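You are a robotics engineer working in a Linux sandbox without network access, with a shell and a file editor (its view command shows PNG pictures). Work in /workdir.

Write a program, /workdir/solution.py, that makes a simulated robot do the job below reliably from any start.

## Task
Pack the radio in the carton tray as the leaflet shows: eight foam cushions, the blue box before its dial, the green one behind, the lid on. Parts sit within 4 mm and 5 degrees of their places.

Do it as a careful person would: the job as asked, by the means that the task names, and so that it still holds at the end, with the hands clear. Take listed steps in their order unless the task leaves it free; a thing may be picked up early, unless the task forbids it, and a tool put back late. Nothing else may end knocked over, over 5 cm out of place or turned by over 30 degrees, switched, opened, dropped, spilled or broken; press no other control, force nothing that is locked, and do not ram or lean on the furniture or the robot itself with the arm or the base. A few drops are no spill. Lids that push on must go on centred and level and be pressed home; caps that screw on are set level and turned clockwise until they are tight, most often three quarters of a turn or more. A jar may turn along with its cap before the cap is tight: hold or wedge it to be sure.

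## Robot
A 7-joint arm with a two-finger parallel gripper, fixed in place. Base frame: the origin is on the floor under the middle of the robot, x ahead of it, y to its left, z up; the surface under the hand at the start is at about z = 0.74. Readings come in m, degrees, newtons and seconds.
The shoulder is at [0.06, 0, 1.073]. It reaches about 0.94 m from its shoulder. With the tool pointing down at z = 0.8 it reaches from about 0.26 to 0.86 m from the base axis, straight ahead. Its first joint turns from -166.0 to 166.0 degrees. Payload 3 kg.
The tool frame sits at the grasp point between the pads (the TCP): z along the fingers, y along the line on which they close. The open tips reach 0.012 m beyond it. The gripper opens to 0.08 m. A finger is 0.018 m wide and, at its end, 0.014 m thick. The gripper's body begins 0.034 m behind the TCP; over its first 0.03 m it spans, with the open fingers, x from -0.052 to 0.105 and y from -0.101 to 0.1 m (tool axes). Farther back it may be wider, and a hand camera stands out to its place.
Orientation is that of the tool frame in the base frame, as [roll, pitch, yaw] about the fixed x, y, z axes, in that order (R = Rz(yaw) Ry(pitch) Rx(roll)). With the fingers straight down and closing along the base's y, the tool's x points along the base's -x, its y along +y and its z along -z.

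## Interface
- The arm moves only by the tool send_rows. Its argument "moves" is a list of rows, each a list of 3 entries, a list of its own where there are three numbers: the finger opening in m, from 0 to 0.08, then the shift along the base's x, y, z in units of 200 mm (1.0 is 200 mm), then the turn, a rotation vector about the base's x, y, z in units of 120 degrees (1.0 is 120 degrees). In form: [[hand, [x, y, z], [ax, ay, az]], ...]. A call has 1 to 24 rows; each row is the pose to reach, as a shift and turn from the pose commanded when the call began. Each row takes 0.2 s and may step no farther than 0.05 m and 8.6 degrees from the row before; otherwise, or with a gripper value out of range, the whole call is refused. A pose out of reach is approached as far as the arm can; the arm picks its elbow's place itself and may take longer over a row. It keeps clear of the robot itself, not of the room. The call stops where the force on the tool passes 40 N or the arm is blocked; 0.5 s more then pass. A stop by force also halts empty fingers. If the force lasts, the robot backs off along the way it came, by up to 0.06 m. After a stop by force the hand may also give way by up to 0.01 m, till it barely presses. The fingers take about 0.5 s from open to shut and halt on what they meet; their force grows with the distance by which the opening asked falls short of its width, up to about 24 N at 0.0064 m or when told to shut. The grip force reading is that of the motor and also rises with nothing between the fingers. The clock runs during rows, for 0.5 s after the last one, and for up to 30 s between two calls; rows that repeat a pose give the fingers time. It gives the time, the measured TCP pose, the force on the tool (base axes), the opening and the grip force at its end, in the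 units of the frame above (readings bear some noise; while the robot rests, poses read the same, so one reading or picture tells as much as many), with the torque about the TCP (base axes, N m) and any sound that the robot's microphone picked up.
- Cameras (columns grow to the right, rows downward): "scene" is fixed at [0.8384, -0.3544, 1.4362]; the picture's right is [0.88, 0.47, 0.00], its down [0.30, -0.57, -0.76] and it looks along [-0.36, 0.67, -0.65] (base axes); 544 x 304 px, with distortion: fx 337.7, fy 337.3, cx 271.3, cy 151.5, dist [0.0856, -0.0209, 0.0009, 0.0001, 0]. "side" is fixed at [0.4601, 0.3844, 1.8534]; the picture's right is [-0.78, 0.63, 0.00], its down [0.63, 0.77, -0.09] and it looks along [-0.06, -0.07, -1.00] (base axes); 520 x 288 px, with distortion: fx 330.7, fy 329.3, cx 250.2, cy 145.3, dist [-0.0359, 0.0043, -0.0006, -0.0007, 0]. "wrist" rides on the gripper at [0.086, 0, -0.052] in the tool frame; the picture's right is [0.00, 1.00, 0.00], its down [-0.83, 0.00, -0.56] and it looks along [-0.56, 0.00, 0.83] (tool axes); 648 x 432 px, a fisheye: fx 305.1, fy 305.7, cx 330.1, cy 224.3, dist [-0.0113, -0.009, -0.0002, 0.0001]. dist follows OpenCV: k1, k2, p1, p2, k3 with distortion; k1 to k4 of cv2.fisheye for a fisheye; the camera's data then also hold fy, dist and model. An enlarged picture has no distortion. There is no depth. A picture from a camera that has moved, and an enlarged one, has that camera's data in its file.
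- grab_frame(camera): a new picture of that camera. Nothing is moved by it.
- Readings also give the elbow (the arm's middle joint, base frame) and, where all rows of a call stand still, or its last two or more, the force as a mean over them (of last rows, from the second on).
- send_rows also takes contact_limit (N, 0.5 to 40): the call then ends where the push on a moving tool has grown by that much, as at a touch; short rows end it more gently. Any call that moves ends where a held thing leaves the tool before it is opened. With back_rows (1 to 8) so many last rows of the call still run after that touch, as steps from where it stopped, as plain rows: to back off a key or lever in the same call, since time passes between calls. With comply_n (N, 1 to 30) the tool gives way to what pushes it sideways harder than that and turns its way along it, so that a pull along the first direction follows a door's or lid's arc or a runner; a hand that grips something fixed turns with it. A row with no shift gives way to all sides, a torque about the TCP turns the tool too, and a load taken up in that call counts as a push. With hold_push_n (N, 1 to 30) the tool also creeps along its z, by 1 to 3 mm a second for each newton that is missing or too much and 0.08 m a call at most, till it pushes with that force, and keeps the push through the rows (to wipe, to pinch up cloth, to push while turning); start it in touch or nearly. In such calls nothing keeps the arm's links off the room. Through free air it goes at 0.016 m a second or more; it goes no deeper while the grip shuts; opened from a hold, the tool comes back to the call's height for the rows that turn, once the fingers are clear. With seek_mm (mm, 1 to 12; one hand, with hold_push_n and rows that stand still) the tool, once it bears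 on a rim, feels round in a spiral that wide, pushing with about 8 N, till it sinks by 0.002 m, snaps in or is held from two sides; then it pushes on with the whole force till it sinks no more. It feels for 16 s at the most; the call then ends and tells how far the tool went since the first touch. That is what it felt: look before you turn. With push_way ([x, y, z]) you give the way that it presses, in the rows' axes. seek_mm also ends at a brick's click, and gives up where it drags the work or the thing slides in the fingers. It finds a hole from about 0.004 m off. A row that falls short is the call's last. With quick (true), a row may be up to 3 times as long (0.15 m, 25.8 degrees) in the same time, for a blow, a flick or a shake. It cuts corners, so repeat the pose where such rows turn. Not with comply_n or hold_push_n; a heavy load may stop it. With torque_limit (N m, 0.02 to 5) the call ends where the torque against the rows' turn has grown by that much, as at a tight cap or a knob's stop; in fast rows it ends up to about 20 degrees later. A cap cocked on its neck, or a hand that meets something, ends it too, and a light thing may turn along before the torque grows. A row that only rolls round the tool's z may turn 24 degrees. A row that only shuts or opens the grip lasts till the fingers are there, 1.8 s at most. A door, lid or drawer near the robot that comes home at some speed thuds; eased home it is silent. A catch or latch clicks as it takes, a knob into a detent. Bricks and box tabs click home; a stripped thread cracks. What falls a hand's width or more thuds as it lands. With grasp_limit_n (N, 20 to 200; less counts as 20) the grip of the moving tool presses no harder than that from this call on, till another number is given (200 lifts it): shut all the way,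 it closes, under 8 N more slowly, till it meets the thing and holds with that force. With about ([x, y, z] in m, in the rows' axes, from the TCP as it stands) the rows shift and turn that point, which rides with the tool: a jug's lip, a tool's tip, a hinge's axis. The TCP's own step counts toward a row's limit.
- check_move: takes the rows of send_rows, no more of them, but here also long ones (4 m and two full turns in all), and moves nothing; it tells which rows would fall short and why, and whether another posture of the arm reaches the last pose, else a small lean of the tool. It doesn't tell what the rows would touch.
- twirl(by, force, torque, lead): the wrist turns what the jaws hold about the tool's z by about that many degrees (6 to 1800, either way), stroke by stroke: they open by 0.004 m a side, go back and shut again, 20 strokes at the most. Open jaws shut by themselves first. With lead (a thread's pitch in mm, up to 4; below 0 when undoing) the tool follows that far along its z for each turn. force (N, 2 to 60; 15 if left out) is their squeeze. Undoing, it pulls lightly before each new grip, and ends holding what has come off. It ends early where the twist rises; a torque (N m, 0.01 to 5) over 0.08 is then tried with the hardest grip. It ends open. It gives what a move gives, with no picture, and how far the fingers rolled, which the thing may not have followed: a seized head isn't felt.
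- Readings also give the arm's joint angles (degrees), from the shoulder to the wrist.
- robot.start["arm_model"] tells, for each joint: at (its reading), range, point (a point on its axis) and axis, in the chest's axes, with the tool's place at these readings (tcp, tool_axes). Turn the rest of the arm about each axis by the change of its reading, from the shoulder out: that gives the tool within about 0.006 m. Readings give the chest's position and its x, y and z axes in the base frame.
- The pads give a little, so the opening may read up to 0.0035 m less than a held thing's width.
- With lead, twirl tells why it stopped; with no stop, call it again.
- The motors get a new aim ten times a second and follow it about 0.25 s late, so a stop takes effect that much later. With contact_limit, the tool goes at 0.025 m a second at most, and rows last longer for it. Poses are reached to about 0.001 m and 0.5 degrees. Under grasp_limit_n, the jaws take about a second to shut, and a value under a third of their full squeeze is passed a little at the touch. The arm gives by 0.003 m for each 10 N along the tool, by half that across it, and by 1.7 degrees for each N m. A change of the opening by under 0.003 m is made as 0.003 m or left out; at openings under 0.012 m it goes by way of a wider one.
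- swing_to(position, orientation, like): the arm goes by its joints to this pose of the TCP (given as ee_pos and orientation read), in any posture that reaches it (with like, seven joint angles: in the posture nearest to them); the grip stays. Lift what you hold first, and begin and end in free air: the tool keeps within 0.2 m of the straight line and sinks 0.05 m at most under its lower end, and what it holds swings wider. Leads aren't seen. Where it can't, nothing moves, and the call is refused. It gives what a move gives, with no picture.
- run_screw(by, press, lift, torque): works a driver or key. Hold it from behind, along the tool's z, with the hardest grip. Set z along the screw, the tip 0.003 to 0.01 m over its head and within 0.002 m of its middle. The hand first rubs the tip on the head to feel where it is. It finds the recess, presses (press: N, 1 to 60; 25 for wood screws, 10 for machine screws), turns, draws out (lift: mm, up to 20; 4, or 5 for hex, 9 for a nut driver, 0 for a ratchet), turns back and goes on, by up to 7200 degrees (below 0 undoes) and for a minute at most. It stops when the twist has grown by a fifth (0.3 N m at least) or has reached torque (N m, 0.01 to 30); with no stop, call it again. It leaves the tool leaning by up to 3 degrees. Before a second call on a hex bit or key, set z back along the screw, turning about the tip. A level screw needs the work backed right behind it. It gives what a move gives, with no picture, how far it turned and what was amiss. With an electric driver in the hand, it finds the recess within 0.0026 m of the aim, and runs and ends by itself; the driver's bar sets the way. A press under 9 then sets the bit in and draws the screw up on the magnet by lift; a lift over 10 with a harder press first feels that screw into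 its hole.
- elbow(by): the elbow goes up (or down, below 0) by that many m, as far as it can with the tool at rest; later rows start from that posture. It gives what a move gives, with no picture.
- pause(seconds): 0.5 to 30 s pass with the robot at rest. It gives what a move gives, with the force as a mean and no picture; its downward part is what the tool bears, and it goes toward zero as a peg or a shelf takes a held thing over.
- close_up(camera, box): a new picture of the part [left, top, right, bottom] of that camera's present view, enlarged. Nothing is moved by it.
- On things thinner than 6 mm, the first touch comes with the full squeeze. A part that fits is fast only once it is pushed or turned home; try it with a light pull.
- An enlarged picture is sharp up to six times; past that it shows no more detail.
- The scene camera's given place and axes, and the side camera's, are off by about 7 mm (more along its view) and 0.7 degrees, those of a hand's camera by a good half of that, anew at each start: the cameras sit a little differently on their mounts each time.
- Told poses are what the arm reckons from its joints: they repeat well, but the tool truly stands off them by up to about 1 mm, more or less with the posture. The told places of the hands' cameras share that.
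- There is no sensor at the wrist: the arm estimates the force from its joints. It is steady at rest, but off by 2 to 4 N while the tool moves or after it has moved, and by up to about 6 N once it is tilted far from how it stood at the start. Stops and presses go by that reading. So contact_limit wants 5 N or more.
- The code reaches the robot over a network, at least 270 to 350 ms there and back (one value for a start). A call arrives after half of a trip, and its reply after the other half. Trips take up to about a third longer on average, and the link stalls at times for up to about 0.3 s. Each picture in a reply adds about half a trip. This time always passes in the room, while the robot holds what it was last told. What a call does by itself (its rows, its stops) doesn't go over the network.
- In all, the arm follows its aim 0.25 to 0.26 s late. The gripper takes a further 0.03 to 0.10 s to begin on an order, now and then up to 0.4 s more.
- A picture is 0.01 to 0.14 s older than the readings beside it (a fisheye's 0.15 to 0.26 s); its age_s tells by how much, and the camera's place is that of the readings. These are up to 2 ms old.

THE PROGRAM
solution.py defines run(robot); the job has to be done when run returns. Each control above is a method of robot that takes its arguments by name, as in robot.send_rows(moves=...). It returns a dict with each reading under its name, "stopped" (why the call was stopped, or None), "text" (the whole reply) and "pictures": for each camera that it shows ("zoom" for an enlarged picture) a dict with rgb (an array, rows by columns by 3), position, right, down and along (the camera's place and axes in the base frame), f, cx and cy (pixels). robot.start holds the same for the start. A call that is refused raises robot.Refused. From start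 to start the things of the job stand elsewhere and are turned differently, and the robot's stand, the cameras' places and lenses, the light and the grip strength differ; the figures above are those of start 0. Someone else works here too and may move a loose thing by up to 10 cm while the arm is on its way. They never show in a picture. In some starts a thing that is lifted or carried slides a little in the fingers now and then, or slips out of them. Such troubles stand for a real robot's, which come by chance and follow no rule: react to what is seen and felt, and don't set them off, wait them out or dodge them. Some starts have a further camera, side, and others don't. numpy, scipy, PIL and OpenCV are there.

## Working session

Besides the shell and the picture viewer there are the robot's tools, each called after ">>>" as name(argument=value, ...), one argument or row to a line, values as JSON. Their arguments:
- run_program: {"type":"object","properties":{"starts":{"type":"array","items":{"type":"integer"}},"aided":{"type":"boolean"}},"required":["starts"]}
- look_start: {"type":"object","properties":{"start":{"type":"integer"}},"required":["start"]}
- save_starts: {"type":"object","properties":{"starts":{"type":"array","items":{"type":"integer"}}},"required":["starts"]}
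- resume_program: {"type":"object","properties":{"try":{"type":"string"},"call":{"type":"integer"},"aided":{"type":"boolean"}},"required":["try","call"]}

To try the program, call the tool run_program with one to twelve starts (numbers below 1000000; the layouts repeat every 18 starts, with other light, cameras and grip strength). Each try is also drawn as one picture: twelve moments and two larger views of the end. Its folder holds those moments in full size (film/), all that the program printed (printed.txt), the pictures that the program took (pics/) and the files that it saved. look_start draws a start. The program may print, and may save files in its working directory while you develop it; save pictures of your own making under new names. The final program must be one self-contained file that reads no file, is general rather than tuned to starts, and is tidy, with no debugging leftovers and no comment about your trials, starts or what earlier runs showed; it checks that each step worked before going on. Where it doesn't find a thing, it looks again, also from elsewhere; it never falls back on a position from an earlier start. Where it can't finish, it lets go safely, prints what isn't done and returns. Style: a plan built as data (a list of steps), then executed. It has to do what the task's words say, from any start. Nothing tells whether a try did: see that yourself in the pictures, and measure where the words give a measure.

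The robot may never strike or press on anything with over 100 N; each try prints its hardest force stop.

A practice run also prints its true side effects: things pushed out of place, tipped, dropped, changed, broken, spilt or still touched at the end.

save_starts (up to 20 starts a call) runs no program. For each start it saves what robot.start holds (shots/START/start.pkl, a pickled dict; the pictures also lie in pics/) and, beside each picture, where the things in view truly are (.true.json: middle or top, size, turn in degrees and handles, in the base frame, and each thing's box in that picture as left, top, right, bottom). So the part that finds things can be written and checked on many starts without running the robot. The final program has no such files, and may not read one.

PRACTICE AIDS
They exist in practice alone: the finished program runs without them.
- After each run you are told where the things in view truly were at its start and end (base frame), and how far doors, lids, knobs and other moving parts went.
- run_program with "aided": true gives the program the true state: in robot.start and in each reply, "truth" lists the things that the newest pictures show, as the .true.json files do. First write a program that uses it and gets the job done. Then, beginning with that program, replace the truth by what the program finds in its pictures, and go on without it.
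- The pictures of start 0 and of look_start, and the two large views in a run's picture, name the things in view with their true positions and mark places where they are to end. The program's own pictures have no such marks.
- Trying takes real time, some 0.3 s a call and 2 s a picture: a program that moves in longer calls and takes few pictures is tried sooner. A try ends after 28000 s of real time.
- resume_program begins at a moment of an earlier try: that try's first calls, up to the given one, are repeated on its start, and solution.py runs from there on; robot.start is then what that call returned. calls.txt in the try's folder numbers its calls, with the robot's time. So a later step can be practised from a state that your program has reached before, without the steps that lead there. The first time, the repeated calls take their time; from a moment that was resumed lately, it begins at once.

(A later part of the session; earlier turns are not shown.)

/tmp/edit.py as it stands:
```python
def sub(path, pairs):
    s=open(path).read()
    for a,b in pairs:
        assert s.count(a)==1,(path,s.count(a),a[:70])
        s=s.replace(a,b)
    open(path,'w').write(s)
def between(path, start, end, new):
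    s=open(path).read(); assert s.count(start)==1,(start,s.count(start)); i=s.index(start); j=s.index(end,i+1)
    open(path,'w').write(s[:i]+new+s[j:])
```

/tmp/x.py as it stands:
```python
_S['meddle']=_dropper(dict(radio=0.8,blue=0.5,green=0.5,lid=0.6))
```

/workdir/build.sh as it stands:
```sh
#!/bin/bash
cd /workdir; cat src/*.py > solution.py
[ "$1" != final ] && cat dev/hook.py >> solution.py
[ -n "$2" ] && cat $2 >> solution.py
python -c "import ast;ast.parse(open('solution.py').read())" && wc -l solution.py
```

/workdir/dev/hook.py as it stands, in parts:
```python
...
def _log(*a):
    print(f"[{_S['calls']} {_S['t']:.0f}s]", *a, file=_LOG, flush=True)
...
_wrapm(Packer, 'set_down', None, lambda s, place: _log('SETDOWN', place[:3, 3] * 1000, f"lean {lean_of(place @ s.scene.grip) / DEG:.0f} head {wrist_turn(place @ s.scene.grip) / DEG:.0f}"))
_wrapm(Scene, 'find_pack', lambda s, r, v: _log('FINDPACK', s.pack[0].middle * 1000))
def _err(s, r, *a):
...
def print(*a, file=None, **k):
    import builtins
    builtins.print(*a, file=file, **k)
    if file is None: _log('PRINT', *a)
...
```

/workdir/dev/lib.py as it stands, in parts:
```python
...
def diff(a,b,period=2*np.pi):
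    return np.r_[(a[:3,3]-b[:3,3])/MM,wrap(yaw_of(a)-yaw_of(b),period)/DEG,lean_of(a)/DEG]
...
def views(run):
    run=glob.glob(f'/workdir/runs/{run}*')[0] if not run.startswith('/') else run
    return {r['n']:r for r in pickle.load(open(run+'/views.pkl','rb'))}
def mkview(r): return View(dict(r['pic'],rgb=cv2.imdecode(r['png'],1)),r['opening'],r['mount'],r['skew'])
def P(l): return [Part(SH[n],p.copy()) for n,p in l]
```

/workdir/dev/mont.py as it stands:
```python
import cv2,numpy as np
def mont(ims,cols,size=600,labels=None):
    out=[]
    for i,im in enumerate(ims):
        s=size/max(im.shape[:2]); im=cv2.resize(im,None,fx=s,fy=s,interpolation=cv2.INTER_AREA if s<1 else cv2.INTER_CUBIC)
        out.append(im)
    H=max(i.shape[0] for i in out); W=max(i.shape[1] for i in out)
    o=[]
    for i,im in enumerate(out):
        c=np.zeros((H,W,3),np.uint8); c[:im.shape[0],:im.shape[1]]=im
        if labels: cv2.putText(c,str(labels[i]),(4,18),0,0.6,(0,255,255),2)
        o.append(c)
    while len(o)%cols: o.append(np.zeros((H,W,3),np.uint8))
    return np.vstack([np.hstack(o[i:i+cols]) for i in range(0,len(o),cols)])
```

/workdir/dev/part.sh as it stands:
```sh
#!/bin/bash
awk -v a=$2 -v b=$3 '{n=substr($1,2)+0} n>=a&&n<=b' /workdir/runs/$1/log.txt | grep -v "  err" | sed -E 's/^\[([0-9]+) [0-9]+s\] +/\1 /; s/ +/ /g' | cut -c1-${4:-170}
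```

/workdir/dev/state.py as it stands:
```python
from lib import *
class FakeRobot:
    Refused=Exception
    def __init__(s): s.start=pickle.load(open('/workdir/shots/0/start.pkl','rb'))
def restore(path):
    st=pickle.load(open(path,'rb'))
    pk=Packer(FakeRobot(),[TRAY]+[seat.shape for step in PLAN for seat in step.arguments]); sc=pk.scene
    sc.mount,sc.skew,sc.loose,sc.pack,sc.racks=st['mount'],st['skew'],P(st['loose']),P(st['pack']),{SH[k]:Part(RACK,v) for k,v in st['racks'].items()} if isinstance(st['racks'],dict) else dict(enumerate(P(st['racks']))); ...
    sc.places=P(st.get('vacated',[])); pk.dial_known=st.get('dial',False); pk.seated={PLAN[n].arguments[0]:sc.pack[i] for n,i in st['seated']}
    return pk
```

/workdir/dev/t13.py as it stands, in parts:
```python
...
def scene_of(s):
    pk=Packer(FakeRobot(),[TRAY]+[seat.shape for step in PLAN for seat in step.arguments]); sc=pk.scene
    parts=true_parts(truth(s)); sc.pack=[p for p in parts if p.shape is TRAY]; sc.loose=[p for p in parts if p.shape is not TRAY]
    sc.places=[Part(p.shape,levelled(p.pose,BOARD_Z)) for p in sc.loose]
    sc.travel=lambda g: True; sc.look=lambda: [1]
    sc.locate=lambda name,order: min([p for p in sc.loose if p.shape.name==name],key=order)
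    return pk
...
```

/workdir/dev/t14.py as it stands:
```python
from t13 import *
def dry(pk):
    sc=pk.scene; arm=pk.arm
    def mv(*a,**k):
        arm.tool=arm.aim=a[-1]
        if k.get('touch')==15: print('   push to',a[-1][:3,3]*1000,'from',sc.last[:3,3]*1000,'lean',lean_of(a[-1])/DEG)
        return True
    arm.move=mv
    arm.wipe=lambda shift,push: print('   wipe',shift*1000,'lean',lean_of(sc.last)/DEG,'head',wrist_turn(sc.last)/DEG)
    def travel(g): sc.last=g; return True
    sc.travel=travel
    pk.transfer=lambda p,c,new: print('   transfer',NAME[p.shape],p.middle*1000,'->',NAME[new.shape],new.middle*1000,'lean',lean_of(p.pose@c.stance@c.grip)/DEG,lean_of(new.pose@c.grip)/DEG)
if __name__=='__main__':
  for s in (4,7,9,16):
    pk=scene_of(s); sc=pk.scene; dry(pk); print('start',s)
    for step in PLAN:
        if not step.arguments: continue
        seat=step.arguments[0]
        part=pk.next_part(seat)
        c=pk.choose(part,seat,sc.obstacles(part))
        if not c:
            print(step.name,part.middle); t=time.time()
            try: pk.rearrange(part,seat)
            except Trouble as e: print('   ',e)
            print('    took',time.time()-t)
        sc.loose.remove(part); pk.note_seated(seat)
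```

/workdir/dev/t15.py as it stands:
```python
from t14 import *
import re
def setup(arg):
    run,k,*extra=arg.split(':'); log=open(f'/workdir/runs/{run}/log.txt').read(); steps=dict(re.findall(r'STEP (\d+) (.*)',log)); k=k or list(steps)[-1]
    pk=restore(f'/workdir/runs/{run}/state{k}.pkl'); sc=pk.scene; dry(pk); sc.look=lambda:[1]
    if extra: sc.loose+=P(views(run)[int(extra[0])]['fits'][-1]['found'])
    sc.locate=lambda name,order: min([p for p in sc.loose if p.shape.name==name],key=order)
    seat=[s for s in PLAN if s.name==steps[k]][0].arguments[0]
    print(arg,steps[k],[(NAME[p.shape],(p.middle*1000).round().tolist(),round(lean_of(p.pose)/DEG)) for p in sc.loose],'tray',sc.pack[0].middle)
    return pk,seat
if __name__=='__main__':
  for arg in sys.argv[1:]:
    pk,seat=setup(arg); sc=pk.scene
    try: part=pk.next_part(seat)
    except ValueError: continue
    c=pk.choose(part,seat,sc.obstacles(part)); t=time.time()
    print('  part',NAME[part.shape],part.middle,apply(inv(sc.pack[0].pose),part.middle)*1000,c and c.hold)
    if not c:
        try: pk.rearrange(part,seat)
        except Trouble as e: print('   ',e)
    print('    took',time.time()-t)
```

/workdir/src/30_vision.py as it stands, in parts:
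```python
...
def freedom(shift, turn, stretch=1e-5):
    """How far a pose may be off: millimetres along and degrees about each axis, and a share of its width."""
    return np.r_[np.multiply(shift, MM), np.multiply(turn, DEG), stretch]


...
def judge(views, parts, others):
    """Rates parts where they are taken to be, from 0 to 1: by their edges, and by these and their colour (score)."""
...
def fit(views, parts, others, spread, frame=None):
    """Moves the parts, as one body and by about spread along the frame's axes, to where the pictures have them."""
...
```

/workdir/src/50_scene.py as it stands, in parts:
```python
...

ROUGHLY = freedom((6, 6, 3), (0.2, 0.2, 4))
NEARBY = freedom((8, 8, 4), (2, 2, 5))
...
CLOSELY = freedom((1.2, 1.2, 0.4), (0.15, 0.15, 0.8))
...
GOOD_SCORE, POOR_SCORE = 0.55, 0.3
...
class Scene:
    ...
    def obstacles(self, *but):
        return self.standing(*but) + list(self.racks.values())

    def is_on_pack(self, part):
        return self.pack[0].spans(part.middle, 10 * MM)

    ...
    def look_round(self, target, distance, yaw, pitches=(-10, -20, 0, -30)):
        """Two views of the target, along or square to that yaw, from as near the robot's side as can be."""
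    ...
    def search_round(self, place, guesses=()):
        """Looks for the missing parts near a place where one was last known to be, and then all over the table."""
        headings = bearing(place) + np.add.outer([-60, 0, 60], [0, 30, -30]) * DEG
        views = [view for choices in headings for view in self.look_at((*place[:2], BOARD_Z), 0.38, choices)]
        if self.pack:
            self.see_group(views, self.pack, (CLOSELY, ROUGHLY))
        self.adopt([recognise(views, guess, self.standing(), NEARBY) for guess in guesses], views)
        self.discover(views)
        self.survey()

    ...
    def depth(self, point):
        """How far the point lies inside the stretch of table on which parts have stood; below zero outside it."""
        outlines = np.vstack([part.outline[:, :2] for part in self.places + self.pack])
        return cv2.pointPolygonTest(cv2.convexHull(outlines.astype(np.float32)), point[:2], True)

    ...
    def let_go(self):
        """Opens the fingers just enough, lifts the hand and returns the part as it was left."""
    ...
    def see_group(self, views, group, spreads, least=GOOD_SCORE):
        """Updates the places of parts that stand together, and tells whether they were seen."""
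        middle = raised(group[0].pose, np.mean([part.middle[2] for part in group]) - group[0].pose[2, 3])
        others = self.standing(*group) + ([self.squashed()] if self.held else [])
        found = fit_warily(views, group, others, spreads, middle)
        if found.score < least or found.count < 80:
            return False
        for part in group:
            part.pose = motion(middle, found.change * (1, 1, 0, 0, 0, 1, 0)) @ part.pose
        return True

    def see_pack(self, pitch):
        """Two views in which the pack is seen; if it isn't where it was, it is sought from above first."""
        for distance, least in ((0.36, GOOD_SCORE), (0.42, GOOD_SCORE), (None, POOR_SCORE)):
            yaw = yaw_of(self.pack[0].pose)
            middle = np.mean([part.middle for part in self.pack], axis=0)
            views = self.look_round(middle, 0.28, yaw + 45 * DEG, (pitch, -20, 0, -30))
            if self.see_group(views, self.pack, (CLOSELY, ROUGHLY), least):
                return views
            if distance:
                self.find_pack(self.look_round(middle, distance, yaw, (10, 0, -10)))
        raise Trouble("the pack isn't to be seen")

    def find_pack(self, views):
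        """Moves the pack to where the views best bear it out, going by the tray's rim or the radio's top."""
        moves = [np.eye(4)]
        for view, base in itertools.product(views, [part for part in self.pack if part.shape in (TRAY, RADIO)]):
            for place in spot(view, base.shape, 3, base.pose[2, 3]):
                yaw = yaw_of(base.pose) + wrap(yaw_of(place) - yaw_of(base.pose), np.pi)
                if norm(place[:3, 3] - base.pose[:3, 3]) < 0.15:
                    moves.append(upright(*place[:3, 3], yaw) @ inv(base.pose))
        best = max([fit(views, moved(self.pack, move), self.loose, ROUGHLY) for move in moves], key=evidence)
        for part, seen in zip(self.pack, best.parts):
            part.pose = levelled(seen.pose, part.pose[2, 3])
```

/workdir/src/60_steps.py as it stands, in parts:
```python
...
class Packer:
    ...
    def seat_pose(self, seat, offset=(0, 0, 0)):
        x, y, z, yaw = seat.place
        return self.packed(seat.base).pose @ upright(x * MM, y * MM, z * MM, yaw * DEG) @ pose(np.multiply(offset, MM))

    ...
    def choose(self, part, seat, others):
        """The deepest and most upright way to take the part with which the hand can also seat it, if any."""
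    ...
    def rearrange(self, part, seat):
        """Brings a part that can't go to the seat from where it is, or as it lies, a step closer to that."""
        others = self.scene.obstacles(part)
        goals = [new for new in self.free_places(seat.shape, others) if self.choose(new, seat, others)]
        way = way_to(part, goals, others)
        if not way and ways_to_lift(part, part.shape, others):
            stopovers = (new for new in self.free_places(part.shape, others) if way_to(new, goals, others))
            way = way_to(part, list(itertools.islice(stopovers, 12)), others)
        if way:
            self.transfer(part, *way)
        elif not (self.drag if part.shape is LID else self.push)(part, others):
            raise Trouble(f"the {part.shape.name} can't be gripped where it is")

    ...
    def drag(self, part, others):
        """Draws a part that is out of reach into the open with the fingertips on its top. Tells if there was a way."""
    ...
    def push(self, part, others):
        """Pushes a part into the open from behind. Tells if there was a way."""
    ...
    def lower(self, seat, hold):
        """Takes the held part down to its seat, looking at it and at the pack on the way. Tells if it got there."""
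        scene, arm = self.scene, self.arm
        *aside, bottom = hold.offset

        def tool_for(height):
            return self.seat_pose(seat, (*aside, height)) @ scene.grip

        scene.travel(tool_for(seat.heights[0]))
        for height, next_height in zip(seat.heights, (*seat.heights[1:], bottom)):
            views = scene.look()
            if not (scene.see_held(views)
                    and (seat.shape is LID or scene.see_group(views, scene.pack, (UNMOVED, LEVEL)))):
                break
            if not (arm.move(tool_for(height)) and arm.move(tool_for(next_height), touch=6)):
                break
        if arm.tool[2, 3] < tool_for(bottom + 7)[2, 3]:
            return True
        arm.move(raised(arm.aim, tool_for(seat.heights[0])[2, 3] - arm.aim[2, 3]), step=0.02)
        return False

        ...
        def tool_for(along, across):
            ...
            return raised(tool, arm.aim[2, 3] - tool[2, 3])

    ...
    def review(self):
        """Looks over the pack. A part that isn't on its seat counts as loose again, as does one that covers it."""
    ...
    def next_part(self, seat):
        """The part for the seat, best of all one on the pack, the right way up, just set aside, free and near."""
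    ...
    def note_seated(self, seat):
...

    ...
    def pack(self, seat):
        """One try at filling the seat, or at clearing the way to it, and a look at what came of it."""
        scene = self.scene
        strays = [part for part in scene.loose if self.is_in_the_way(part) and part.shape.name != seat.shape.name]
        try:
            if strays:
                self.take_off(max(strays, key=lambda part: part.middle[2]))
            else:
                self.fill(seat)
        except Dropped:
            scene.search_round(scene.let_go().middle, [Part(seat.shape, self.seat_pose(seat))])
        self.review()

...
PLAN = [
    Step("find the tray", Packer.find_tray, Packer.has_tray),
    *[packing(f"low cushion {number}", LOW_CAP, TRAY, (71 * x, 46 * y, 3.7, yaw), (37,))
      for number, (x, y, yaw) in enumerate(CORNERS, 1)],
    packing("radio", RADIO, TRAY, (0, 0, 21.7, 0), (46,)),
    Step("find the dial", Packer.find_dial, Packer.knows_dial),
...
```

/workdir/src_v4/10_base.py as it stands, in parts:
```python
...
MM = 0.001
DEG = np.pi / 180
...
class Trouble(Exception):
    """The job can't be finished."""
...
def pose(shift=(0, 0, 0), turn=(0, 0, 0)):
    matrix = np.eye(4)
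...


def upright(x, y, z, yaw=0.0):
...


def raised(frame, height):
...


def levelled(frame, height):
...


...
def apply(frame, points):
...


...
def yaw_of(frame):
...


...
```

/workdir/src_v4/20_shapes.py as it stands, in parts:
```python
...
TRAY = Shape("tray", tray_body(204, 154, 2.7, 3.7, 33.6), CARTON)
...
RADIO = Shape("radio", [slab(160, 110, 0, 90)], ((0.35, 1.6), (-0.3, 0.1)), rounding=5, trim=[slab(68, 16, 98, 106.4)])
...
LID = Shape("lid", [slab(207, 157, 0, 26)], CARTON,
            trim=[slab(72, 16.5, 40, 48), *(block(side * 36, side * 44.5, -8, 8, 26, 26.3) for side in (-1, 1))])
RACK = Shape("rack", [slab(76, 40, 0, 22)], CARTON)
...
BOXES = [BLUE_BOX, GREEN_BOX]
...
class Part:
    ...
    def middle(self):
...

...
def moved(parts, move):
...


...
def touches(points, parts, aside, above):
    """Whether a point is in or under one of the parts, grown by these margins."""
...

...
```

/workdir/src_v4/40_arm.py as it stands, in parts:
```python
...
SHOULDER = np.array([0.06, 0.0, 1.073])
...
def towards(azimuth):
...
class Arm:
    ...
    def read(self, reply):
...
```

```bash
cd /workdir; cat > /tmp/e2.py <<'E'
import sys; sys.path.insert(0,'/tmp')
from edit import *
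sub('src/60_steps.py',[
('''        elif not (self.drag if part.shape is LID else self.push)(part, others):''',
'''        elif not (part.shape.size[2] < 30 * MM and self.drag(part, others) or self.push(part, others)):'''),
])
E
python /tmp/e2.py; cat > dev/t23.py <<'E'
# Monte Carlo: a box lands near its path; is there a plan?
from t14 import *
import io,contextlib
rng=np.random.default_rng(int(sys.argv[1])); res=Counter(); t0=time.time()
while time.time()-t0<float(sys.argv[2]):
    s=rng.integers(18); pk=scene_of(s); sc=pk.scene; dry(pk)
    if len(sc.loose)<12: continue
    steps=[st for st in PLAN if st.arguments]; k=rng.choice([5,6])
    for st in steps[:k+1]:
        seat=st.arguments[0]; part=pk.next_part(seat); sc.loose.remove(part)
        if part.shape in BOXES: sc.racks[part.shape]=Part(RACK,raised(part.pose,-2*MM))
        if st is not steps[k]: pk.note_seated(seat)
    u=rng.random(); xy=(1-u)*part.middle[:2]+u*pk.seat_pose(seat)[:2,3]+rng.normal(size=2)*0.06
    kind=rng.choice([0,1],p=[.8,.2]); new=Part((BLUE_LYING if k==5 else GREEN_LYING)[kind],upright(*xy,rng.choice([.74,.749]),rng.random()*7))
    if touches(new.outline,sc.obstacles(),0,0) or sc.is_on_pack(new) or sc.depth(new.middle)<-0.03: continue
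    sc.loose.append(new); hist=[]; t=time.time()
    def transfer(p,c,to): sc.loose.remove(p); sc.loose.append(to); print('transfer:'+NAME[to.shape][-4:])
    pk.transfer=transfer
    for i in range(5):
        new=sc.loose[-1]; o=sc.obstacles(new); f=io.StringIO()
        if pk.choose(new,seat,o): hist.append('direct'); break
        try:
            with contextlib.redirect_stdout(f): pk.rearrange(new,seat)
            hist.append(f.getvalue().split()[0])
        except Trouble: hist.append('NONE'); break
    res[kind,' '.join(hist)]+=1
    if hist[-1]!='direct' or len(hist)>3: print(hist,s,steps[k].name,kind,'r=%.2f'%norm(xy-SHOULDER[:2]),'rel tray',(apply(inv(sc.pack[0].pose),new.middle)*1000).round()[:2],'nearest',min((round(norm(p.middle[:2]-xy)*1000),NAME[p.shape]) for p in o),'%.0fs'%(time.time()-t),flush=True)
for x in sorted(res.items()): print(x)
E
cd dev; python t15.py 039_start56: 2>&1 | cut -c1-200 | tail -3; (python t23.py 1 400 > /tmp/a1.txt 2>&1 & python t23.py 2 400 > /tmp/a2.txt 2>&1; wait); cat /tmp/a1.txt /tmp/a2.txt
```

```text
  part blueflat [0.63 0.27 0.75] [-35.72 118.59   7.41] None
   wipe [-53.54 -45.09   0.  ] lean 0.0 head -11.5528837969456
    took 19.978996515274048
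['wipe', 'transfer:flat', 'transfer:reen', 'direct'] 6 green box 0 r=0.55 rel tray [-195. -164.] nearest (80, 'rack') 60s
((np.int64(0), 'transfer:blue direct'), 1)
((np.int64(0), 'transfer:flat transfer:blue direct'), 3)
((np.int64(0), 'transfer:flat transfer:reen direct'), 3)
((np.int64(0), 'wipe transfer:flat transfer:reen direct'), 1)
((np.int64(1), 'direct'), 1)
((np.int64(1), 'transfer:blue direct'), 2)
((np.int64(1), 'transfer:edge transfer:blue direct'), 1)
((np.int64(1), 'transfer:reen direct'), 1)
['wipe', 'transfer:flat', 'transfer:reen', 'direct'] 3 green box 0 r=0.65 rel tray [ -18. -222.] nearest (96, 'low') 51s
((np.int64(0), 'transfer:blue direct'), 8)
((np.int64(0), 'transfer:flat transfer:blue direct'), 2)
((np.int64(0), 'transfer:reen direct'), 1)
((np.int64(0), 'wipe transfer:flat transfer:reen direct'), 1)
((np.int64(1), 'direct'), 1)
((np.int64(1), 'transfer:edge transfer:blue direct'), 2)
((np.int64(1), 'transfer:reen direct'), 2)
```

```bash
cd /workdir; cat > /tmp/e3.py <<'E'
import sys; sys.path.insert(0,'/tmp')
from edit import *
s=open('src/50_scene.py').read()
i=s.index('    def find_pack(self, views):')
s=s[:i]+'''    def find_pack(self, views):
        """Moves the pack to where the views best bear it out, up to a good 10 cm from where it was."""
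        shifts = itertools.product(*[np.linspace(-0.09, 0.09, 5)] * 2, [0])
        fits = sorted((fit(views, moved(self.pack, pose(shift)), self.loose, WIDELY) for shift in shifts), key=evidence)
        best = max([fit(views, found.parts, self.loose, ROUGHLY) for found in fits[-4:]], key=evidence)
        for part, seen in zip(self.pack, best.parts):
            part.pose = levelled(seen.pose, part.pose[2, 3])

'''
open('src/50_scene.py','w').write(s)
sub('src/50_scene.py',[
('ROUGHLY = freedom','WIDELY = freedom((18, 18, 0.4), (0.1, 0.1, 12))\nROUGHLY = freedom'),
('''        if self.pack:
            self.see_group(views, self.pack, (CLOSELY, ROUGHLY))
''','''        if self.pack and not self.see_group(views, self.pack, (CLOSELY, ROUGHLY)) and guesses:
            before = self.pack[0].pose
            self.find_pack(views)
            guesses = moved(guesses, self.pack[0].pose @ inv(before))
'''),
])
E
python /tmp/e3.py; cat > dev/t24.py <<'E'
# find_pack from a wrong place
from state import *
rng=np.random.default_rng(int(sys.argv[1])); t0=time.time()
pk=Packer(FakeRobot(),[TRAY]); sc=pk.scene
def trial(V,pack,loose,tag,move=None):
    true=pack[0].pose.copy()
    if move is None:
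        d=rng.uniform(0.03,0.1)*towards(rng.random()*7); a=rng.uniform(-25,25)
        move=pose(d)@true@upright(0,0,0,a*DEG)@inv(true)
    sc.pack=moved(pack,move); sc.loose=loose; t=time.time(); off=diff(sc.pack[0].pose,true)
    sc.find_pack(V); e=diff(sc.pack[0].pose,true)
    print(tag,len(pack),'off',off[[0,1,3]].round(),'->',e[[0,1,3]].round(1),'%.2f'%judge(V,sc.pack,loose).score,'%.0fs'%(time.time()-t),'OK' if norm(e[:2])<2 else 'BAD',flush=True)
if sys.argv[1]=='1':
    R=views('039_start60')
    for n in (44,66):
        f=[f for f in R[n]['fits'] if f['who']=='see_group'][0]; V=[mkview(R[k]) for k in f['views']]
        trial(V,P(f['parts']),P(f['others']),f's60 v{n}',np.eye(4)); print('   truth',[(x['centre'],x['yaw']) for x in R[n]['truth'] if 'tray' in x['name']],sc.pack[0].middle*1000,yaw_of(sc.pack[0].pose)/DEG)
while time.time()-t0<float(sys.argv[2]):
    run=rng.choice(glob.glob('/workdir/runs/031_*')); R=views(run)
    F=[f for r in R.values() for f in r['fits'] if f['who']=='see_group' and len(f['views'])==2 and f['parts'][0][0]=='tray']
    f=F[rng.integers(len(F))]
    trial([mkview(R[k]) for k in f['views']],P(f['found']),P(f['others']),run[-7:])
E
cd dev; (python t24.py 1 300 > /tmp/a1.txt 2>&1 & python t24.py 2 300 > /tmp/a2.txt 2>&1; wait); cat /tmp/a1.txt /tmp/a2.txt
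```

```text
s60 v44 5 off [0. 0. 0.] -> [-28.1 -50.5   6.9] 0.22 25s BAD
   truth [([0.431, 0.314, 0.757], -81.0)] [429.74 315.08 756.8 ] 98.79934909846503
s60 v66 5 off [0. 0. 0.] -> [-28.  -50.5   6.9] 0.23 15s BAD
   truth [([0.431, 0.314, 0.757], -81.0)] [429.82 315.1  756.8 ] 98.77274800167075
start46 8 off [51. 82. 22.] -> [-0.  0. -0.] 0.76 15s OK
start40 7 off [ 53. -28.  -5.] -> [-0.1  0.   0. ] 0.81 13s OK
start47 8 off [ 17. -27.   2.] -> [-0.  0.  0.] 0.81 13s OK
start43 6 off [-45.  73.  -2.] -> [ 0.2  0.1 -0. ] 0.76 12s OK
start44 3 off [  9.  58. -12.] -> [0.  0.1 0. ] 0.78 13s OK
start42 11 off [-48. -13.  24.] -> [ 0.1  0.  -0. ] 0.75 19s OK
start39 13 off [-64. -49. -11.] -> [-0.  0.  0.] 0.71 18s OK
start39 4 off [-87. -44. -19.] -> [0. 0. 0.] 0.77 14s OK
start46 10 off [-35. -77.  21.] -> [0. 0. 0.] 0.75 16s OK
start46 2 off [-67.  -5. -22.] -> [ 0. -0. -0.] 0.80 9s OK
start46 10 off [-48. -76. -12.] -> [-0.  0.  0.] 0.75 17s OK
start41 12 off [-60. -28.  13.] -> [-0.   0.1  0. ] 0.75 22s OK
start42 3 off [  6. -87.  14.] -> [-0.  0.  0.] 0.79 11s OK
start37 4 off [ 20.  84. -21.] -> [ 0.1  0.  -0. ] 0.76 12s OK
start40 12 off [ 89. -13.  -1.] -> [-0.  0.  0.] 0.77 22s OK
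start47 5 off [ -6. -30.  11.] -> [0. 0. 0.] 0.76 16s OK
start41 12 off [ 3. 50.  7.] -> [-0.   0.1  0. ] 0.75 25s OK
start37 5 off [ 42. -28. -20.] -> [ 0. -0. -0.] 0.76 18s OK
start41 9 off [ 20.  78. -22.] -> [-0. -0. -0.] 0.78 17s OK
start36 6 off [-53. -54. -17.] -> [ 0.1  0.  -0. ] 0.76 13s OK
start39 7 off [-76.  14.   7.] -> [ 0. -0. -0.] 0.79 13s OK
start44 13 off [-72.  30. -16.] -> [ 0. -0. -0.] 0.72 17s OK
start45 8 off [66. -3. 14.] -> [0. 0. 0.] 0.80 16s OK
start44 6 off [-94. -15.  10.] -> [ 0.  0. -0.] 0.77 11s OK
start39 3 off [ 6. 37. 19.] -> [ 0.  0. -0.] 0.78 12s OK
start36 12 off [-18. -88.  -5.] -> [-0.  0. -0.] 0.76 21s OK
start47 8 off [ 69. -18.  -3.] -> [-0.  0.  0.] 0.81 14s OK
start46 12 off [ 65. -34.  -0.] -> [0. 0. 0.] 0.75 21s OK
start48 10 off [-47. -27. -14.] -> [-0.   0.1  0. ] 0.74 18s OK
start45 4 off [  7. -32.  -2.] -> [0. 0. 0.] 0.77 15s OK
start45 12 off [-80.  38.  24.] -> [ 0. -0.  0.] 0.76 20s OK
start43 10 off [-80.  24. -15.] -> [0. 0. 0.] 0.75 20s OK
start44 4 off [-20. -38. -19.] -> [-0.  0.  0.] 0.75 13s OK
start48 2 off [68. 57. -2.] -> [-0.  0.  0.] 0.81 10s OK
start36 10 off [-68. -28.  22.] -> [0.  0.1 0. ] 0.76 19s OK
start43 12 off [-27. -65.   0.] -> [0. 0. 0.] 0.72 20s OK
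```

```bash
cd /workdir; cat > /tmp/e4.py <<'E'
import sys; sys.path.insert(0,'/tmp')
from edit import *
s=open('src/50_scene.py').read()
i=s.index('    def find_pack(self, views):')
s=s[:i]+'''    def find_pack(self, views):
        """Moves the pack to where the views bear it out, if they do within a good 10 cm of where it was."""
        shifts = itertools.product(*[np.linspace(-0.09, 0.09, 5)] * 2, [0])
        fits = [fit(views, moved(self.pack, pose(shift)), self.loose, WIDELY) for shift in shifts]
        for rough in sorted(fits, key=lambda found: -found.edges)[:4]:
            found = fit(views, rough.parts, self.loose, ROUGHLY)
            if found.edges > 0.4 and found.count > 200:
                for part, seen in zip(self.pack, found.parts):
                    part.pose = levelled(seen.pose, part.pose[2, 3])
                return

'''
open('src/50_scene.py','w').write(s)
sub('src/50_scene.py',[
('if self.pack and not self.see_group(views, self.pack, (CLOSELY, ROUGHLY)) and guesses:','if guesses and not self.see_group(views, self.pack, (CLOSELY, ROUGHLY)):'),
('if found.score < least or found.count < 80:','if found.edges < least or found.count < 80:'),
])
E
python /tmp/e4.py; cat > dev/t25.py <<'E'
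from state import *
for run,ns in (('039_start60',(44,66)),):
  R=views(run)
  for n in ns:
    f=[f for f in R[n]['fits'] if f['who']=='see_group'][0]; V=[mkview(R[k]) for k in f['views']]; pack=P(f['parts']); loose=P(f['others'])
    fits=[fit(V,moved(pack,pose(s)),loose,WIDELY) for s in itertools.product(*[np.linspace(-0.09, 0.09, 5)] * 2, [0])]
    for r in sorted(fits,key=lambda f:-f.edges)[:7]:
        g=fit(V,r.parts,loose,ROUGHLY); print(run,n,round(r.edges,2),round(g.edges,2),g.count,diff(g.parts[0].pose,pack[0].pose)[[0,1,3]].round())
rng=np.random.default_rng(0)
for i in range(5):
    run=rng.choice(glob.glob('/workdir/runs/031_*')); R=views(run)
    F=[f for r in R.values() for f in r['fits'] if f['who']=='see_group' and len(f['views'])==2 and f['parts'][0][0]=='tray']
    f=F[rng.integers(len(F))]; V=[mkview(R[k]) for k in f['views']]; pack=P(f['found']); loose=P(f['others'])
    fits=[fit(V,moved(pack,pose(np.add(s,(.02,.02,0)))),loose,WIDELY) for s in itertools.product(*[np.linspace(-0.09, 0.09, 5)] * 2, [0])]
    print(len(pack),[(round(r.edges,2),round(norm(r.parts[0].middle-pack[0].middle)*1000)) for r in sorted(fits,key=lambda f:-f.edges)[:8]])
E
cd dev; python t25.py | sed 's/np.float[0-9]*//g'
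```

```text
039_start60 44 0.27 0.27 2170 [-28. -51.   7.]
039_start60 44 0.27 0.27 2169 [-28. -51.   7.]
039_start60 44 0.27 0.27 2168 [-28. -51.   7.]
039_start60 44 0.27 0.27 2169 [-28. -51.   7.]
039_start60 44 0.27 0.27 2168 [-28. -51.   7.]
039_start60 44 0.27 0.27 2168 [-28. -51.   7.]
039_start60 44 0.18 0.18 2150 [-47. -54.   7.]
039_start60 66 0.27 0.27 1393 [-28. -51.   7.]
039_start60 66 0.27 0.27 1393 [-28. -51.   7.]
039_start60 66 0.27 0.27 1393 [-28. -51.   7.]
039_start60 66 0.27 0.27 1393 [-28. -51.   7.]
039_start60 66 0.27 0.27 1393 [-28. -50.   7.]
039_start60 66 0.16 0.27 1393 [-28. -51.   7.]
039_start60 66 0.13 0.16 1396 [ -4. -50.   4.]
9 [((0.76), 0), ((0.76), 0), ((0.76), 0), ((0.76), 0), ((0.75), 0), ((0.49), 7), ((0.39), 7), ((0.39), 10)]
6 [((0.77), 0), ((0.77), 0), ((0.77), 0), ((0.77), 0), ((0.67), 2), ((0.54), 6), ((0.53), 4), ((0.51), 8)]
2 [((0.82), 0), ((0.82), 0), ((0.82), 0), ((0.82), 0), ((0.82), 0), ((0.69), 2), ((0.66), 2), ((0.57), 4)]
2 [((0.82), 0), ((0.82), 0), ((0.82), 0), ((0.82), 0), ((0.82), 0), ((0.82), 0), ((0.61), 5), ((0.6), 5)]
12 [((0.77), 0), ((0.77), 0), ((0.77), 0), ((0.77), 0), ((0.44), 4), ((0.34), 92), ((0.31), 14), ((0.28), 13)]
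```

```bash
cd /workdir; cat > /tmp/e5.py <<'E'
import sys; sys.path.insert(0,'/tmp')
from edit import *
s=open('src/50_scene.py').read()
i=s.index('    def see_pack(self, pitch):')
s=s[:i]+'''    def look_round_pack(self, distance, turn, pitches):
        middle = np.mean([part.middle for part in self.pack], axis=0)
        return self.look_round(middle, distance, yaw_of(self.pack[0].pose) + turn * DEG, pitches)

    def see_pack(self, pitch):
        """Two views in which the pack is seen; if it isn't where it was, it is sought from above first."""
        for least in (GOOD_SCORE, GOOD_SCORE, POOR_SCORE):
            views = self.look_round_pack(0.28, 45, (pitch, -20, 0, -30))
            if self.see_group(views, self.pack, (CLOSELY, ROUGHLY), least):
                return views
            self.find_pack()
        raise Trouble("the pack isn't to be seen")

    def find_pack(self):
        """Moves the pack to where views from above best bear it out, within a good 10 cm of where it was."""
        views = self.look_round_pack(0.38, 0, (10, 0, -10))
        shifts = itertools.product(*[np.linspace(-0.09, 0.09, 5)] * 2, [0])
        fits = [fit(views, moved(self.pack, pose(shift)), self.loose, WIDELY) for shift in shifts]
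        best = max(fits, key=lambda found: found.edges)
        if best.edges > 0.2:
            for part, seen in zip(self.pack, best.parts):
                part.pose = levelled(seen.pose, part.pose[2, 3])

'''
open('src/50_scene.py','w').write(s)
sub('src/50_scene.py',[
('''        if guesses and not self.see_group(views, self.pack, (CLOSELY, ROUGHLY)):
            before = self.pack[0].pose
            self.find_pack(views)
            guesses = moved(guesses, self.pack[0].pose @ inv(before))
''',''),
])
sub('src/60_steps.py',[
('''            scene.search_round(scene.let_go().middle, [Part(seat.shape, self.seat_pose(seat))])
''','''            last_place = scene.let_go().middle
            scene.find_pack()
            scene.search_round(last_place, [Part(seat.shape, self.seat_pose(seat))])
'''),
('tool_for(bottom + 7)','tool_for(bottom + 10)'),
])
sub('dev/hook.py',[("lambda s, r, v: _log('FINDPACK'","lambda s, r: _log('FINDPACK'")])
E
python /tmp/e5.py; dev/part.sh 039_start55 68 82 200 | grep -v -E "discover_level|adopt|is_seated"; grep -h "lower True" runs/031_*/log.txt | sed -E 's/.*True \[ *[-0-9.]+ +[-0-9.]+ +([-0-9.]+) *\].*/\1/' | sort -n | awk '{a[NR]=$1} END{print NR,a[1],a[int(NR/2)],a[int(NR*.9)],a[NR-3],a[NR-2],a[NR-1],a[NR]}'
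```

```text
71 v26 see_held lowx1 0.74/90 moved [-0.7 0.6 -3. ][ 0.8 2.2 -0.3] 
71 v26 see_group trayx2 0.86/167 moved [ 0.2 -0.2 0.5][ 0. -0.1 -0.1] vs [-0. -0.5 0.3] yaw -0.0 tilt 0.1/0
73 STOP row 2: touch [492.5 506.4 796.8] F [0.4, -0.5, -1.0] w 0.0079
74 lower False [ 0.3 0.2 37.9][-0.1 0.1 0.1] [-0.2 -0.3 -0.1]
77 v27 see_held lowx1 0.74/90 moved [-0. 0.3 0. ][ 0.5 -0. -0.1] 
77 v27 see_group trayx2 0.85/148 moved [-0.2 -0.3 0.4][ 0. -0. -0.] vs [ 0.2 -0.3 0.2] yaw -0.0 tilt 0.1/0
79 STOP row 1: touch [491.9 507. 796.6] F [-0.2, -0.7, 0.7] w 0.0079
80 lower False [ 0.2 0.5 38.4][0.1 0.1 0.1] [ 0.3 0.1 -2.1]
80 SETDOWN [377. 567.6 750. ] lean 3 head 61
146 -0.6 1.1 3.7 4.8 4.9 5.3 6.5
```

```bash
cd /workdir; sed -n '289,293p' runs/039_start59/calls.txt | cut -c1-150; echo "RESUME='/workdir/runs/039_start59/state13.pkl'; _S['until']='high cushion 1'" > /tmp/x.py; ./build.sh dev /tmp/x.py
```

```text
289 739.1 s grab_frame
290 744.2 s send_rows
291 744.5 s grab_frame
292 750.6 s send_rows
293 751.7 s send_rows
1624 solution.py
```

>>> resume_program(
  try="039_start59",
  call=291,
  aided=true,
)

```text
start 59: the program ran to its end; ended at 886 s after 55 calls; force stops 0; side effects: none; picture: runs/040_start59/film.png
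truly, at the start (base frame, m): shallow carton tray middle [0.569, 0.313, 0.757], turned -24.0 degrees; foam cushion cap middle [0.176, 0.44, 0.777], turned -35.0 degrees; foam cushion cap middle [0.251, 0.387, 0.777], turned 55.0 degrees; foam cushion cap middle [0.326, 0.334, 0.777], turned 145.0 degrees; foam cushion cap middle [0.384, 0.416, 0.777], turned -125.0 degrees; foam cushion cap middle [0.308, 0.469, 0.777], turned -173.0 degrees; foam cushion cap middle [0.233, 0.522, 0.777], turned -79.0 degrees; foam cushion cap middle [0.366, 0.55, 0.777], turned 13.0 degrees; foam cushion cap middle [0.441, 0.498, 0.777], turned 99.0 degrees; red table radio middle [0.6, 0.021, 0.802], turned -45.0 degrees; blue lead box middle [0.684, -0.062, 0.811], turned 45.0 degrees; green aerial box middle [0.715, -0.093, 0.811], turned 45.0 degrees; carton lid with a handle middle [0.754, 0.122, 0.773], turned -45.0 degrees; board for the radio middle [0.708, 0.062, 0.755], turned -45.0 degrees
truly, at the end (base frame, m): shallow carton tray middle [0.571, 0.31, 0.757], turned -24.0 degrees; foam cushion cap middle [0.617, 0.24, 0.772], turned 66.0 degrees; foam cushion cap middle [0.487, 0.297, 0.772], turned -24.0 degrees; foam cushion cap middle [0.524, 0.381, 0.772], turned -114.0 degrees; foam cushion cap middle [0.654, 0.324, 0.772], turned 156.0 degrees; foam cushion cap middle [0.308, 0.469, 0.777], turned 174.0 degrees; foam cushion cap middle [0.233, 0.522, 0.777], turned -110.0 degrees; foam cushion cap middle [0.366, 0.55, 0.777], turned 41.0 degrees; foam cushion cap middle [0.441, 0.498, 0.777], turned 114.0 degrees; red table radio middle [0.571, 0.31, 0.815], turned -24.0 degrees; blue lead box middle [0.544, 0.252, 0.804], turned -24.0 degrees; green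 aerial box middle [0.596, 0.369, 0.804], turned 156.0 degrees; carton lid with a handle middle [0.754, 0.123, 0.773], turned -45.0 degrees; board for the radio middle [0.708, 0.062, 0.755], turned -45.0 degrees; leaflet for the packed radio middle [0.74, 0.5, 0.873], turned -44.0 degrees; board for foam cushions middle [0.32, 0.485, 0.744], turned -35.0 degrees
Stopped because dev stop. Not done: high cushion 1, high cushion 2, high cushion 3, high cushion 4, lid
```

```bash
cd /workdir; dev/part.sh 040_start59 0 60 170 | grep -v -E "discover_level|adopt|is_seated|see_group"; python - <<'E'
import sys; sys.path.insert(0,'dev')
from lib import *
R=views('040_start59'); print([(n,r['who']) for n,r in R.items()])
E
```

```text
1 STEP 1 green box
6 v1+2 inspect greenflatx1 0.89/318 moved [ 0.3 0.3 -1. ][-0.1 0. 0.1] vs [-0.2 0. -0.1] yaw -0.1 tilt 0.2/90
6 v1+2 inspect greenflatx1 0.89/318 moved [0. 0. 0.][-0.1 0. 0. ] vs [-0.2 0. -0.1] yaw -0.1 tilt 0.1/90
6 CHOOSE greenflat (0, 64.5, -18, 180) None
6 TRANSFER greenflat [601. 17. 756.] -> green lean 35 head -178
9 v3 pick greenflatx1 0.41/107 moved [0.4 0.2 0.9][-0.1 0. -0.1] vs [-0.6 0.1 0.9] yaw -0.2 tilt 0.2/90
12 fingers 0 -> 74.1 F [ 0. 0.5 -1.9]
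13 SETDOWN [381.8 411. 750. ] lean 55 head 19
18 v4 see_held greenx1 0.94/74 moved [ 5.6 -0.3 5.6][ 0.1 -3.7 0.1] 
20 STOP row 1: touch [385.5 401.6 855.4] F [-0.7, -0.8, 0.8] w 0.0744
27 STEP 2 green box
31 v7+8 inspect greenx1 0.84/258 moved [ 0.5 -0.1 0.6][ 0.1 0.1 -0.1] vs [ 0.2 0.6 -0.1] yaw 0.1 tilt 0.0/0
31 v7+8 inspect greenx1 0.84/258 moved [-0. 0. -0.][-0. -0. -0.] vs [ 0.2 0.6 -0.1] yaw 0.1 tilt 0.0/0
31 CHOOSE green (0, 64.5, -18, 180) ((0, 0, 97), 'head -72 pitch 0')
33 v9 pick greenx1 0.95/89 moved [-0.3 0.2 0.2][ 0.1 0. -0. ] vs [0.5 0.6 0.1] yaw 0.1 tilt 0.0/0
36 fingers 0 -> 14.6 F [ 1.7 -0.1 -0.4]
40 v10 see_held greenx1 0.91/72 moved [0. 0.2 0. ][0.1 0. 0.1] 
43 v11 see_held greenx1 0.88/69 moved [-0. 0.5 0. ][-0.1 0. -0.1] 
45 lower True [0.4 0.2 0.1][ 0.1 -0.1 0. ] [ 1.4 -1.8 -1.1]
52 STEP 3 high cushion 1
52 PRINT Stopped because dev stop. Not done: high cushion 1, high cushion 2, high cushion 3, high cushion 4, lid
53 SCORE low 1.0/0,0.5/0,0.9/0,1.1/0,234.1/18,324.2/4,232.1/25,144.1/42 radio 0.0/0 blue 1.5/0 green 1.5/0 lid 279.7/21
53 END real 133 cpu 24
[(1, 'look_at'), (2, 'look_at'), (3, 'pick'), (4, 'set_down'), (5, 'look_at'), (6, 'look_at'), (7, 'look_at'), (8, 'look_at'), (9, 'pick'), (10, 'lower'), (11, 'lower'), (12, 'look_at'), (13, 'look_at')]
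```

```bash
cd /workdir; grep STEP runs/039_start56/log.txt | tail -2; grep STEP runs/039_start60/log.txt | tail -2; sed -n '138,144p' runs/039_start60/calls.txt; echo "RESUME='/workdir/runs/039_start56/state10.pkl'; _S['until']='green box'" > /tmp/x.py; ./build.sh dev /tmp/x.py
```

```text
[174 426s] STEP 9 blue box
[198 490s] STEP 10 blue box
[103 254s] STEP 5 low cushion 4
[126 307s] STEP 6 radio
138 335.7 s send_rows
139 339.3 s send_rows
140 340.6 s send_rows
141 341.7 s send_rows
142 343.4 s send_rows
143 348.1 s send_rows
144 348.5 s grab_frame
1624 solution.py
```

>>> resume_program(
  try="039_start56",
  call=198,
  aided=true,
)

```text
start 56: the program ran to its end; ended at 684 s after 65 calls; force stops 0; side effects: none; picture: runs/041_start56/film.png
truly, at the start (base frame, m): shallow carton tray middle [0.655, 0.389, 0.757], turned -29.0 degrees; foam cushion cap middle [0.236, 0.566, 0.777], turned -48.0 degrees; foam cushion cap middle [0.298, 0.498, 0.777], turned 42.0 degrees; foam cushion cap middle [0.36, 0.43, 0.777], turned 132.0 degrees; foam cushion cap middle [0.434, 0.497, 0.777], turned -138.0 degrees; foam cushion cap middle [0.372, 0.565, 0.777], turned 174.0 degrees; foam cushion cap middle [0.31, 0.633, 0.777], turned -92.0 degrees; foam cushion cap middle [0.445, 0.633, 0.777], turned 0.0 degrees; foam cushion cap middle [0.507, 0.565, 0.777], turned 87.0 degrees; red table radio middle [0.693, 0.085, 0.802], turned -11.0 degrees; blue lead box middle [0.794, -0.016, 0.811], turned 43.0 degrees; green aerial box middle [0.824, -0.049, 0.811], turned 43.0 degrees; carton lid with a handle middle [0.873, 0.164, 0.773], turned -47.0 degrees; board for foam cushions middle [0.386, 0.579, 0.744], turned -48.0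 degrees
truly, at the end (base frame, m): shallow carton tray middle [0.654, 0.39, 0.757], turned -27.0 degrees; foam cushion cap middle [0.696, 0.317, 0.772], turned 63.0 degrees; foam cushion cap middle [0.57, 0.381, 0.772], turned -27.0 degrees; foam cushion cap middle [0.612, 0.463, 0.772], turned -117.0 degrees; foam cushion cap middle [0.738, 0.399, 0.772], turned 153.0 degrees; foam cushion cap middle [0.372, 0.565, 0.777], turned 170.0 degrees; foam cushion cap middle [0.31, 0.633, 0.777], turned -109.0 degrees; foam cushion cap middle [0.445, 0.633, 0.777], turned 10.0 degrees; foam cushion cap middle [0.507, 0.565, 0.777], turned 99.0 degrees; red table radio middle [0.654, 0.39, 0.815], turned -27.0 degrees; blue lead box middle [0.625, 0.332, 0.804], turned -27.0 degrees; green aerial box middle [0.824, -0.049, 0.811], turned 43.0 degrees; carton lid with a handle middle [0.873, 0.164, 0.773], turned -47.0 degrees; leaflet for the packed radio middle [0.814, 0.564, 0.873], turned -44.0 degrees; board for the radio middle [0.824, 0.106, 0.755], turned -47.0 degrees
Stopped because dev stop. Not done: green box, high cushion 1, high cushion 2, high cushion 3, high cushion 4, lid
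```

```bash
cd /workdir; dev/part.sh 041_start56 0 70 150 | grep -v -E "discover_level|adopt|is_seated|see_group|inspect"; cat > /tmp/x.py <<'E'
RESUME='/workdir/runs/039_start60/state6.pkl'; _S['until']='blue box'
def _after_drop(packer, seat):
    _S['override']={}
    sc=packer.scene; a=packer.arm; a.read(sc.robot.start); a.aim=a.tool.copy(); a.opening=0.028
    sc.loose=[p for p in sc.loose if p.shape is not RADIO]
    sc.find_pack(); sc.search_round(np.array([0.457,0.366,0.859]), [Part(seat.shape, packer.seat_pose(seat))]); packer.review()
_S['override']={'radio':_after_drop}
E
./build.sh dev /tmp/x.py
```

```text
1 STEP 1 blue box
5 CHOOSE blueflat (0, -64.5, -18, 0) None
5 DRAGGED from blueflat [631.1 267.8 747.5] tilt 0
7 STOP row 1: touch [581.6 261.5 766.7] F [-0.3, -1.2, 4.3] w 0.0
9 DRAGGED to True [577.6 222.7 747.5] lean 0
13 STEP 2 blue box
17 CHOOSE blueflat (0, -64.5, -18, 0) None
17 TRANSFER blueflat [580. 224. 747.] -> blue lean 35 head 84
19 v7 pick blueflatx1 0.94/107 moved [0.1 1.3 0. ][ 0.1 -0. 0.1] vs [-2.5 0.3 0.4] yaw 0.5 tilt 0.2/90
22 fingers 0 -> 74.5 F [-0.2 -0.9 3.3]
23 SETDOWN [438.6 499.4 750. ] lean 55 head 35
25 elbow JOINTS [14.0, 27.7, 28.5, 108.7, 49.9, 60.8, -123.0] [0.2551, 0.0889, 1.3187]
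28 v8 see_held bluex1 0.95/73 moved [0.4 0.9 0.3][-0.2 0.1 -0.2] 
30 STOP row 1: touch [445. 493.6 849.1] F [1.0, -0.6, 0.7] w 0.0741
37 STEP 3 blue box
41 CHOOSE blue (0, -64.5, -18, 0) ((0, 0, 97), 'head -55 pitch 0')
43 v13 pick bluex1 0.94/89 moved [-0.3 0. -0.1][ 0. -0. 0.] vs [-0.8 -0.4 0. ] yaw 0.4 tilt 0.1/0
46 fingers 0 -> 14.8 F [-0.3 -2.3 2.5]
50 v14 see_held bluex1 0.93/72 moved [-0.6 -1.3 -1. ][0.3 0.3 0.2] 
53 v15 see_held bluex1 0.88/67 moved [0. 0.1 0. ][-0. 0. 0.1] 
55 lower True [ 0.2 -0.5 -0.4][-0.1 0.1 -0.2] [ 0.4 -1.9 1.1]
62 STEP 4 green box
62 PRINT Stopped because dev stop. Not done: green box, high cushion 1, high cushion 2, high cushion 3, high cushion 4, lid
63 SCORE low 0.5/0,0.4/0,0.5/0,0.4/0,260.4/17,346.2/8,237.9/37,146.1/36 radio 0.0/0 blue 0.6/0 green 430.2/20 lid 329.9/20
63 END real 179 cpu 45
1630 solution.py
```

>>> resume_program(
  try="039_start60",
  call=142,
  aided=true,
)

```text
start 60: the program ran to its end; ended at 412 s after 29 calls; force stops 0; side effects: none; picture: runs/042_start60/film.png
truly, at the start (base frame, m): shallow carton tray middle [0.46, 0.366, 0.757], turned -88.0 degrees; foam cushion cap middle [0.093, 0.628, 0.777], turned -49.0 degrees; foam cushion cap middle [0.153, 0.559, 0.777], turned 41.0 degrees; foam cushion cap middle [0.213, 0.49, 0.777], turned 131.0 degrees; foam cushion cap middle [0.289, 0.555, 0.777], turned -139.0 degrees; foam cushion cap middle [0.228, 0.625, 0.777], turned 173.0 degrees; foam cushion cap middle [0.168, 0.694, 0.777], turned -93.0 degrees; foam cushion cap middle [0.304, 0.69, 0.777], turned -1.0 degrees; foam cushion cap middle [0.364, 0.621, 0.777], turned 85.0 degrees; red table radio middle [0.59, 0.133, 0.802], turned -61.0 degrees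; blue lead box middle [0.677, 0.034, 0.811], turned 39.0 degrees; green aerial box middle [0.704, 0.0, 0.811], turned 39.0 degrees; carton lid with a handle middle [0.766, 0.21, 0.773], turned -51.0 degrees; board for foam cushions middle [0.243, 0.638, 0.744], turned -49.0 degrees
truly, at the end (base frame, m): shallow carton tray middle [0.431, 0.314, 0.757], turned -81.0 degrees; foam cushion cap middle [0.397, 0.238, 0.772], turned 9.0 degrees; foam cushion cap middle [0.375, 0.377, 0.772], turned -81.0 degrees; foam cushion cap middle [0.465, 0.391, 0.772], turned -171.0 degrees; foam cushion cap middle [0.487, 0.252, 0.772], turned 99.0 degrees; foam cushion cap middle [0.228, 0.625, 0.777], turned -170.0 degrees; foam cushion cap middle [0.168, 0.694, 0.777], turned -61.0 degrees; foam cushion cap middle [0.304, 0.69, 0.777], turned -6.0 degrees; foam cushion cap middle [0.364, 0.621, 0.777], turned 49.0 degrees; red table radio middle [0.43, 0.314, 0.815], turned -81.0 degrees; blue lead box middle [0.677, 0.034, 0.811], turned 39.0 degrees; green aerial box middle [0.704, 0.0, 0.811], turned 39.0 degrees; carton lid with a handle middle [0.766, 0.21, 0.773], turned -51.0 degrees; board for foam cushions middle [0.243, 0.638, 0.744], turned -49.0 degrees
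Stopped because dev stop. Not done: blue box, green box, high cushion 1, high cushion 2, high cushion 3, high cushion 4, lid
```

```bash
cd /workdir; cp -r src src_v5; ./build.sh final; awk 'length>120{print FILENAME": "FNR": "length}' solution.py; python -m pyflakes solution.py 2>&1 | head; python - <<'E'
import ast,re,collections
s=open('solution.py').read(); t=ast.parse(s)
names=[n.name for n in ast.walk(t) if isinstance(n,(ast.FunctionDef,ast.ClassDef))]+[x.id for n in t.body if isinstance(n,ast.Assign) for tg in n.targets for x in ast.walk(tg) if isinstance(x,ast.Name)]
print([n for n in names if len(re.findall(r'\b'+n+r'\b',s))<2])
E
./build.sh dev
```

```text
1471 solution.py
python3.13: No module named pyflakes
['run']
1623 solution.py
```

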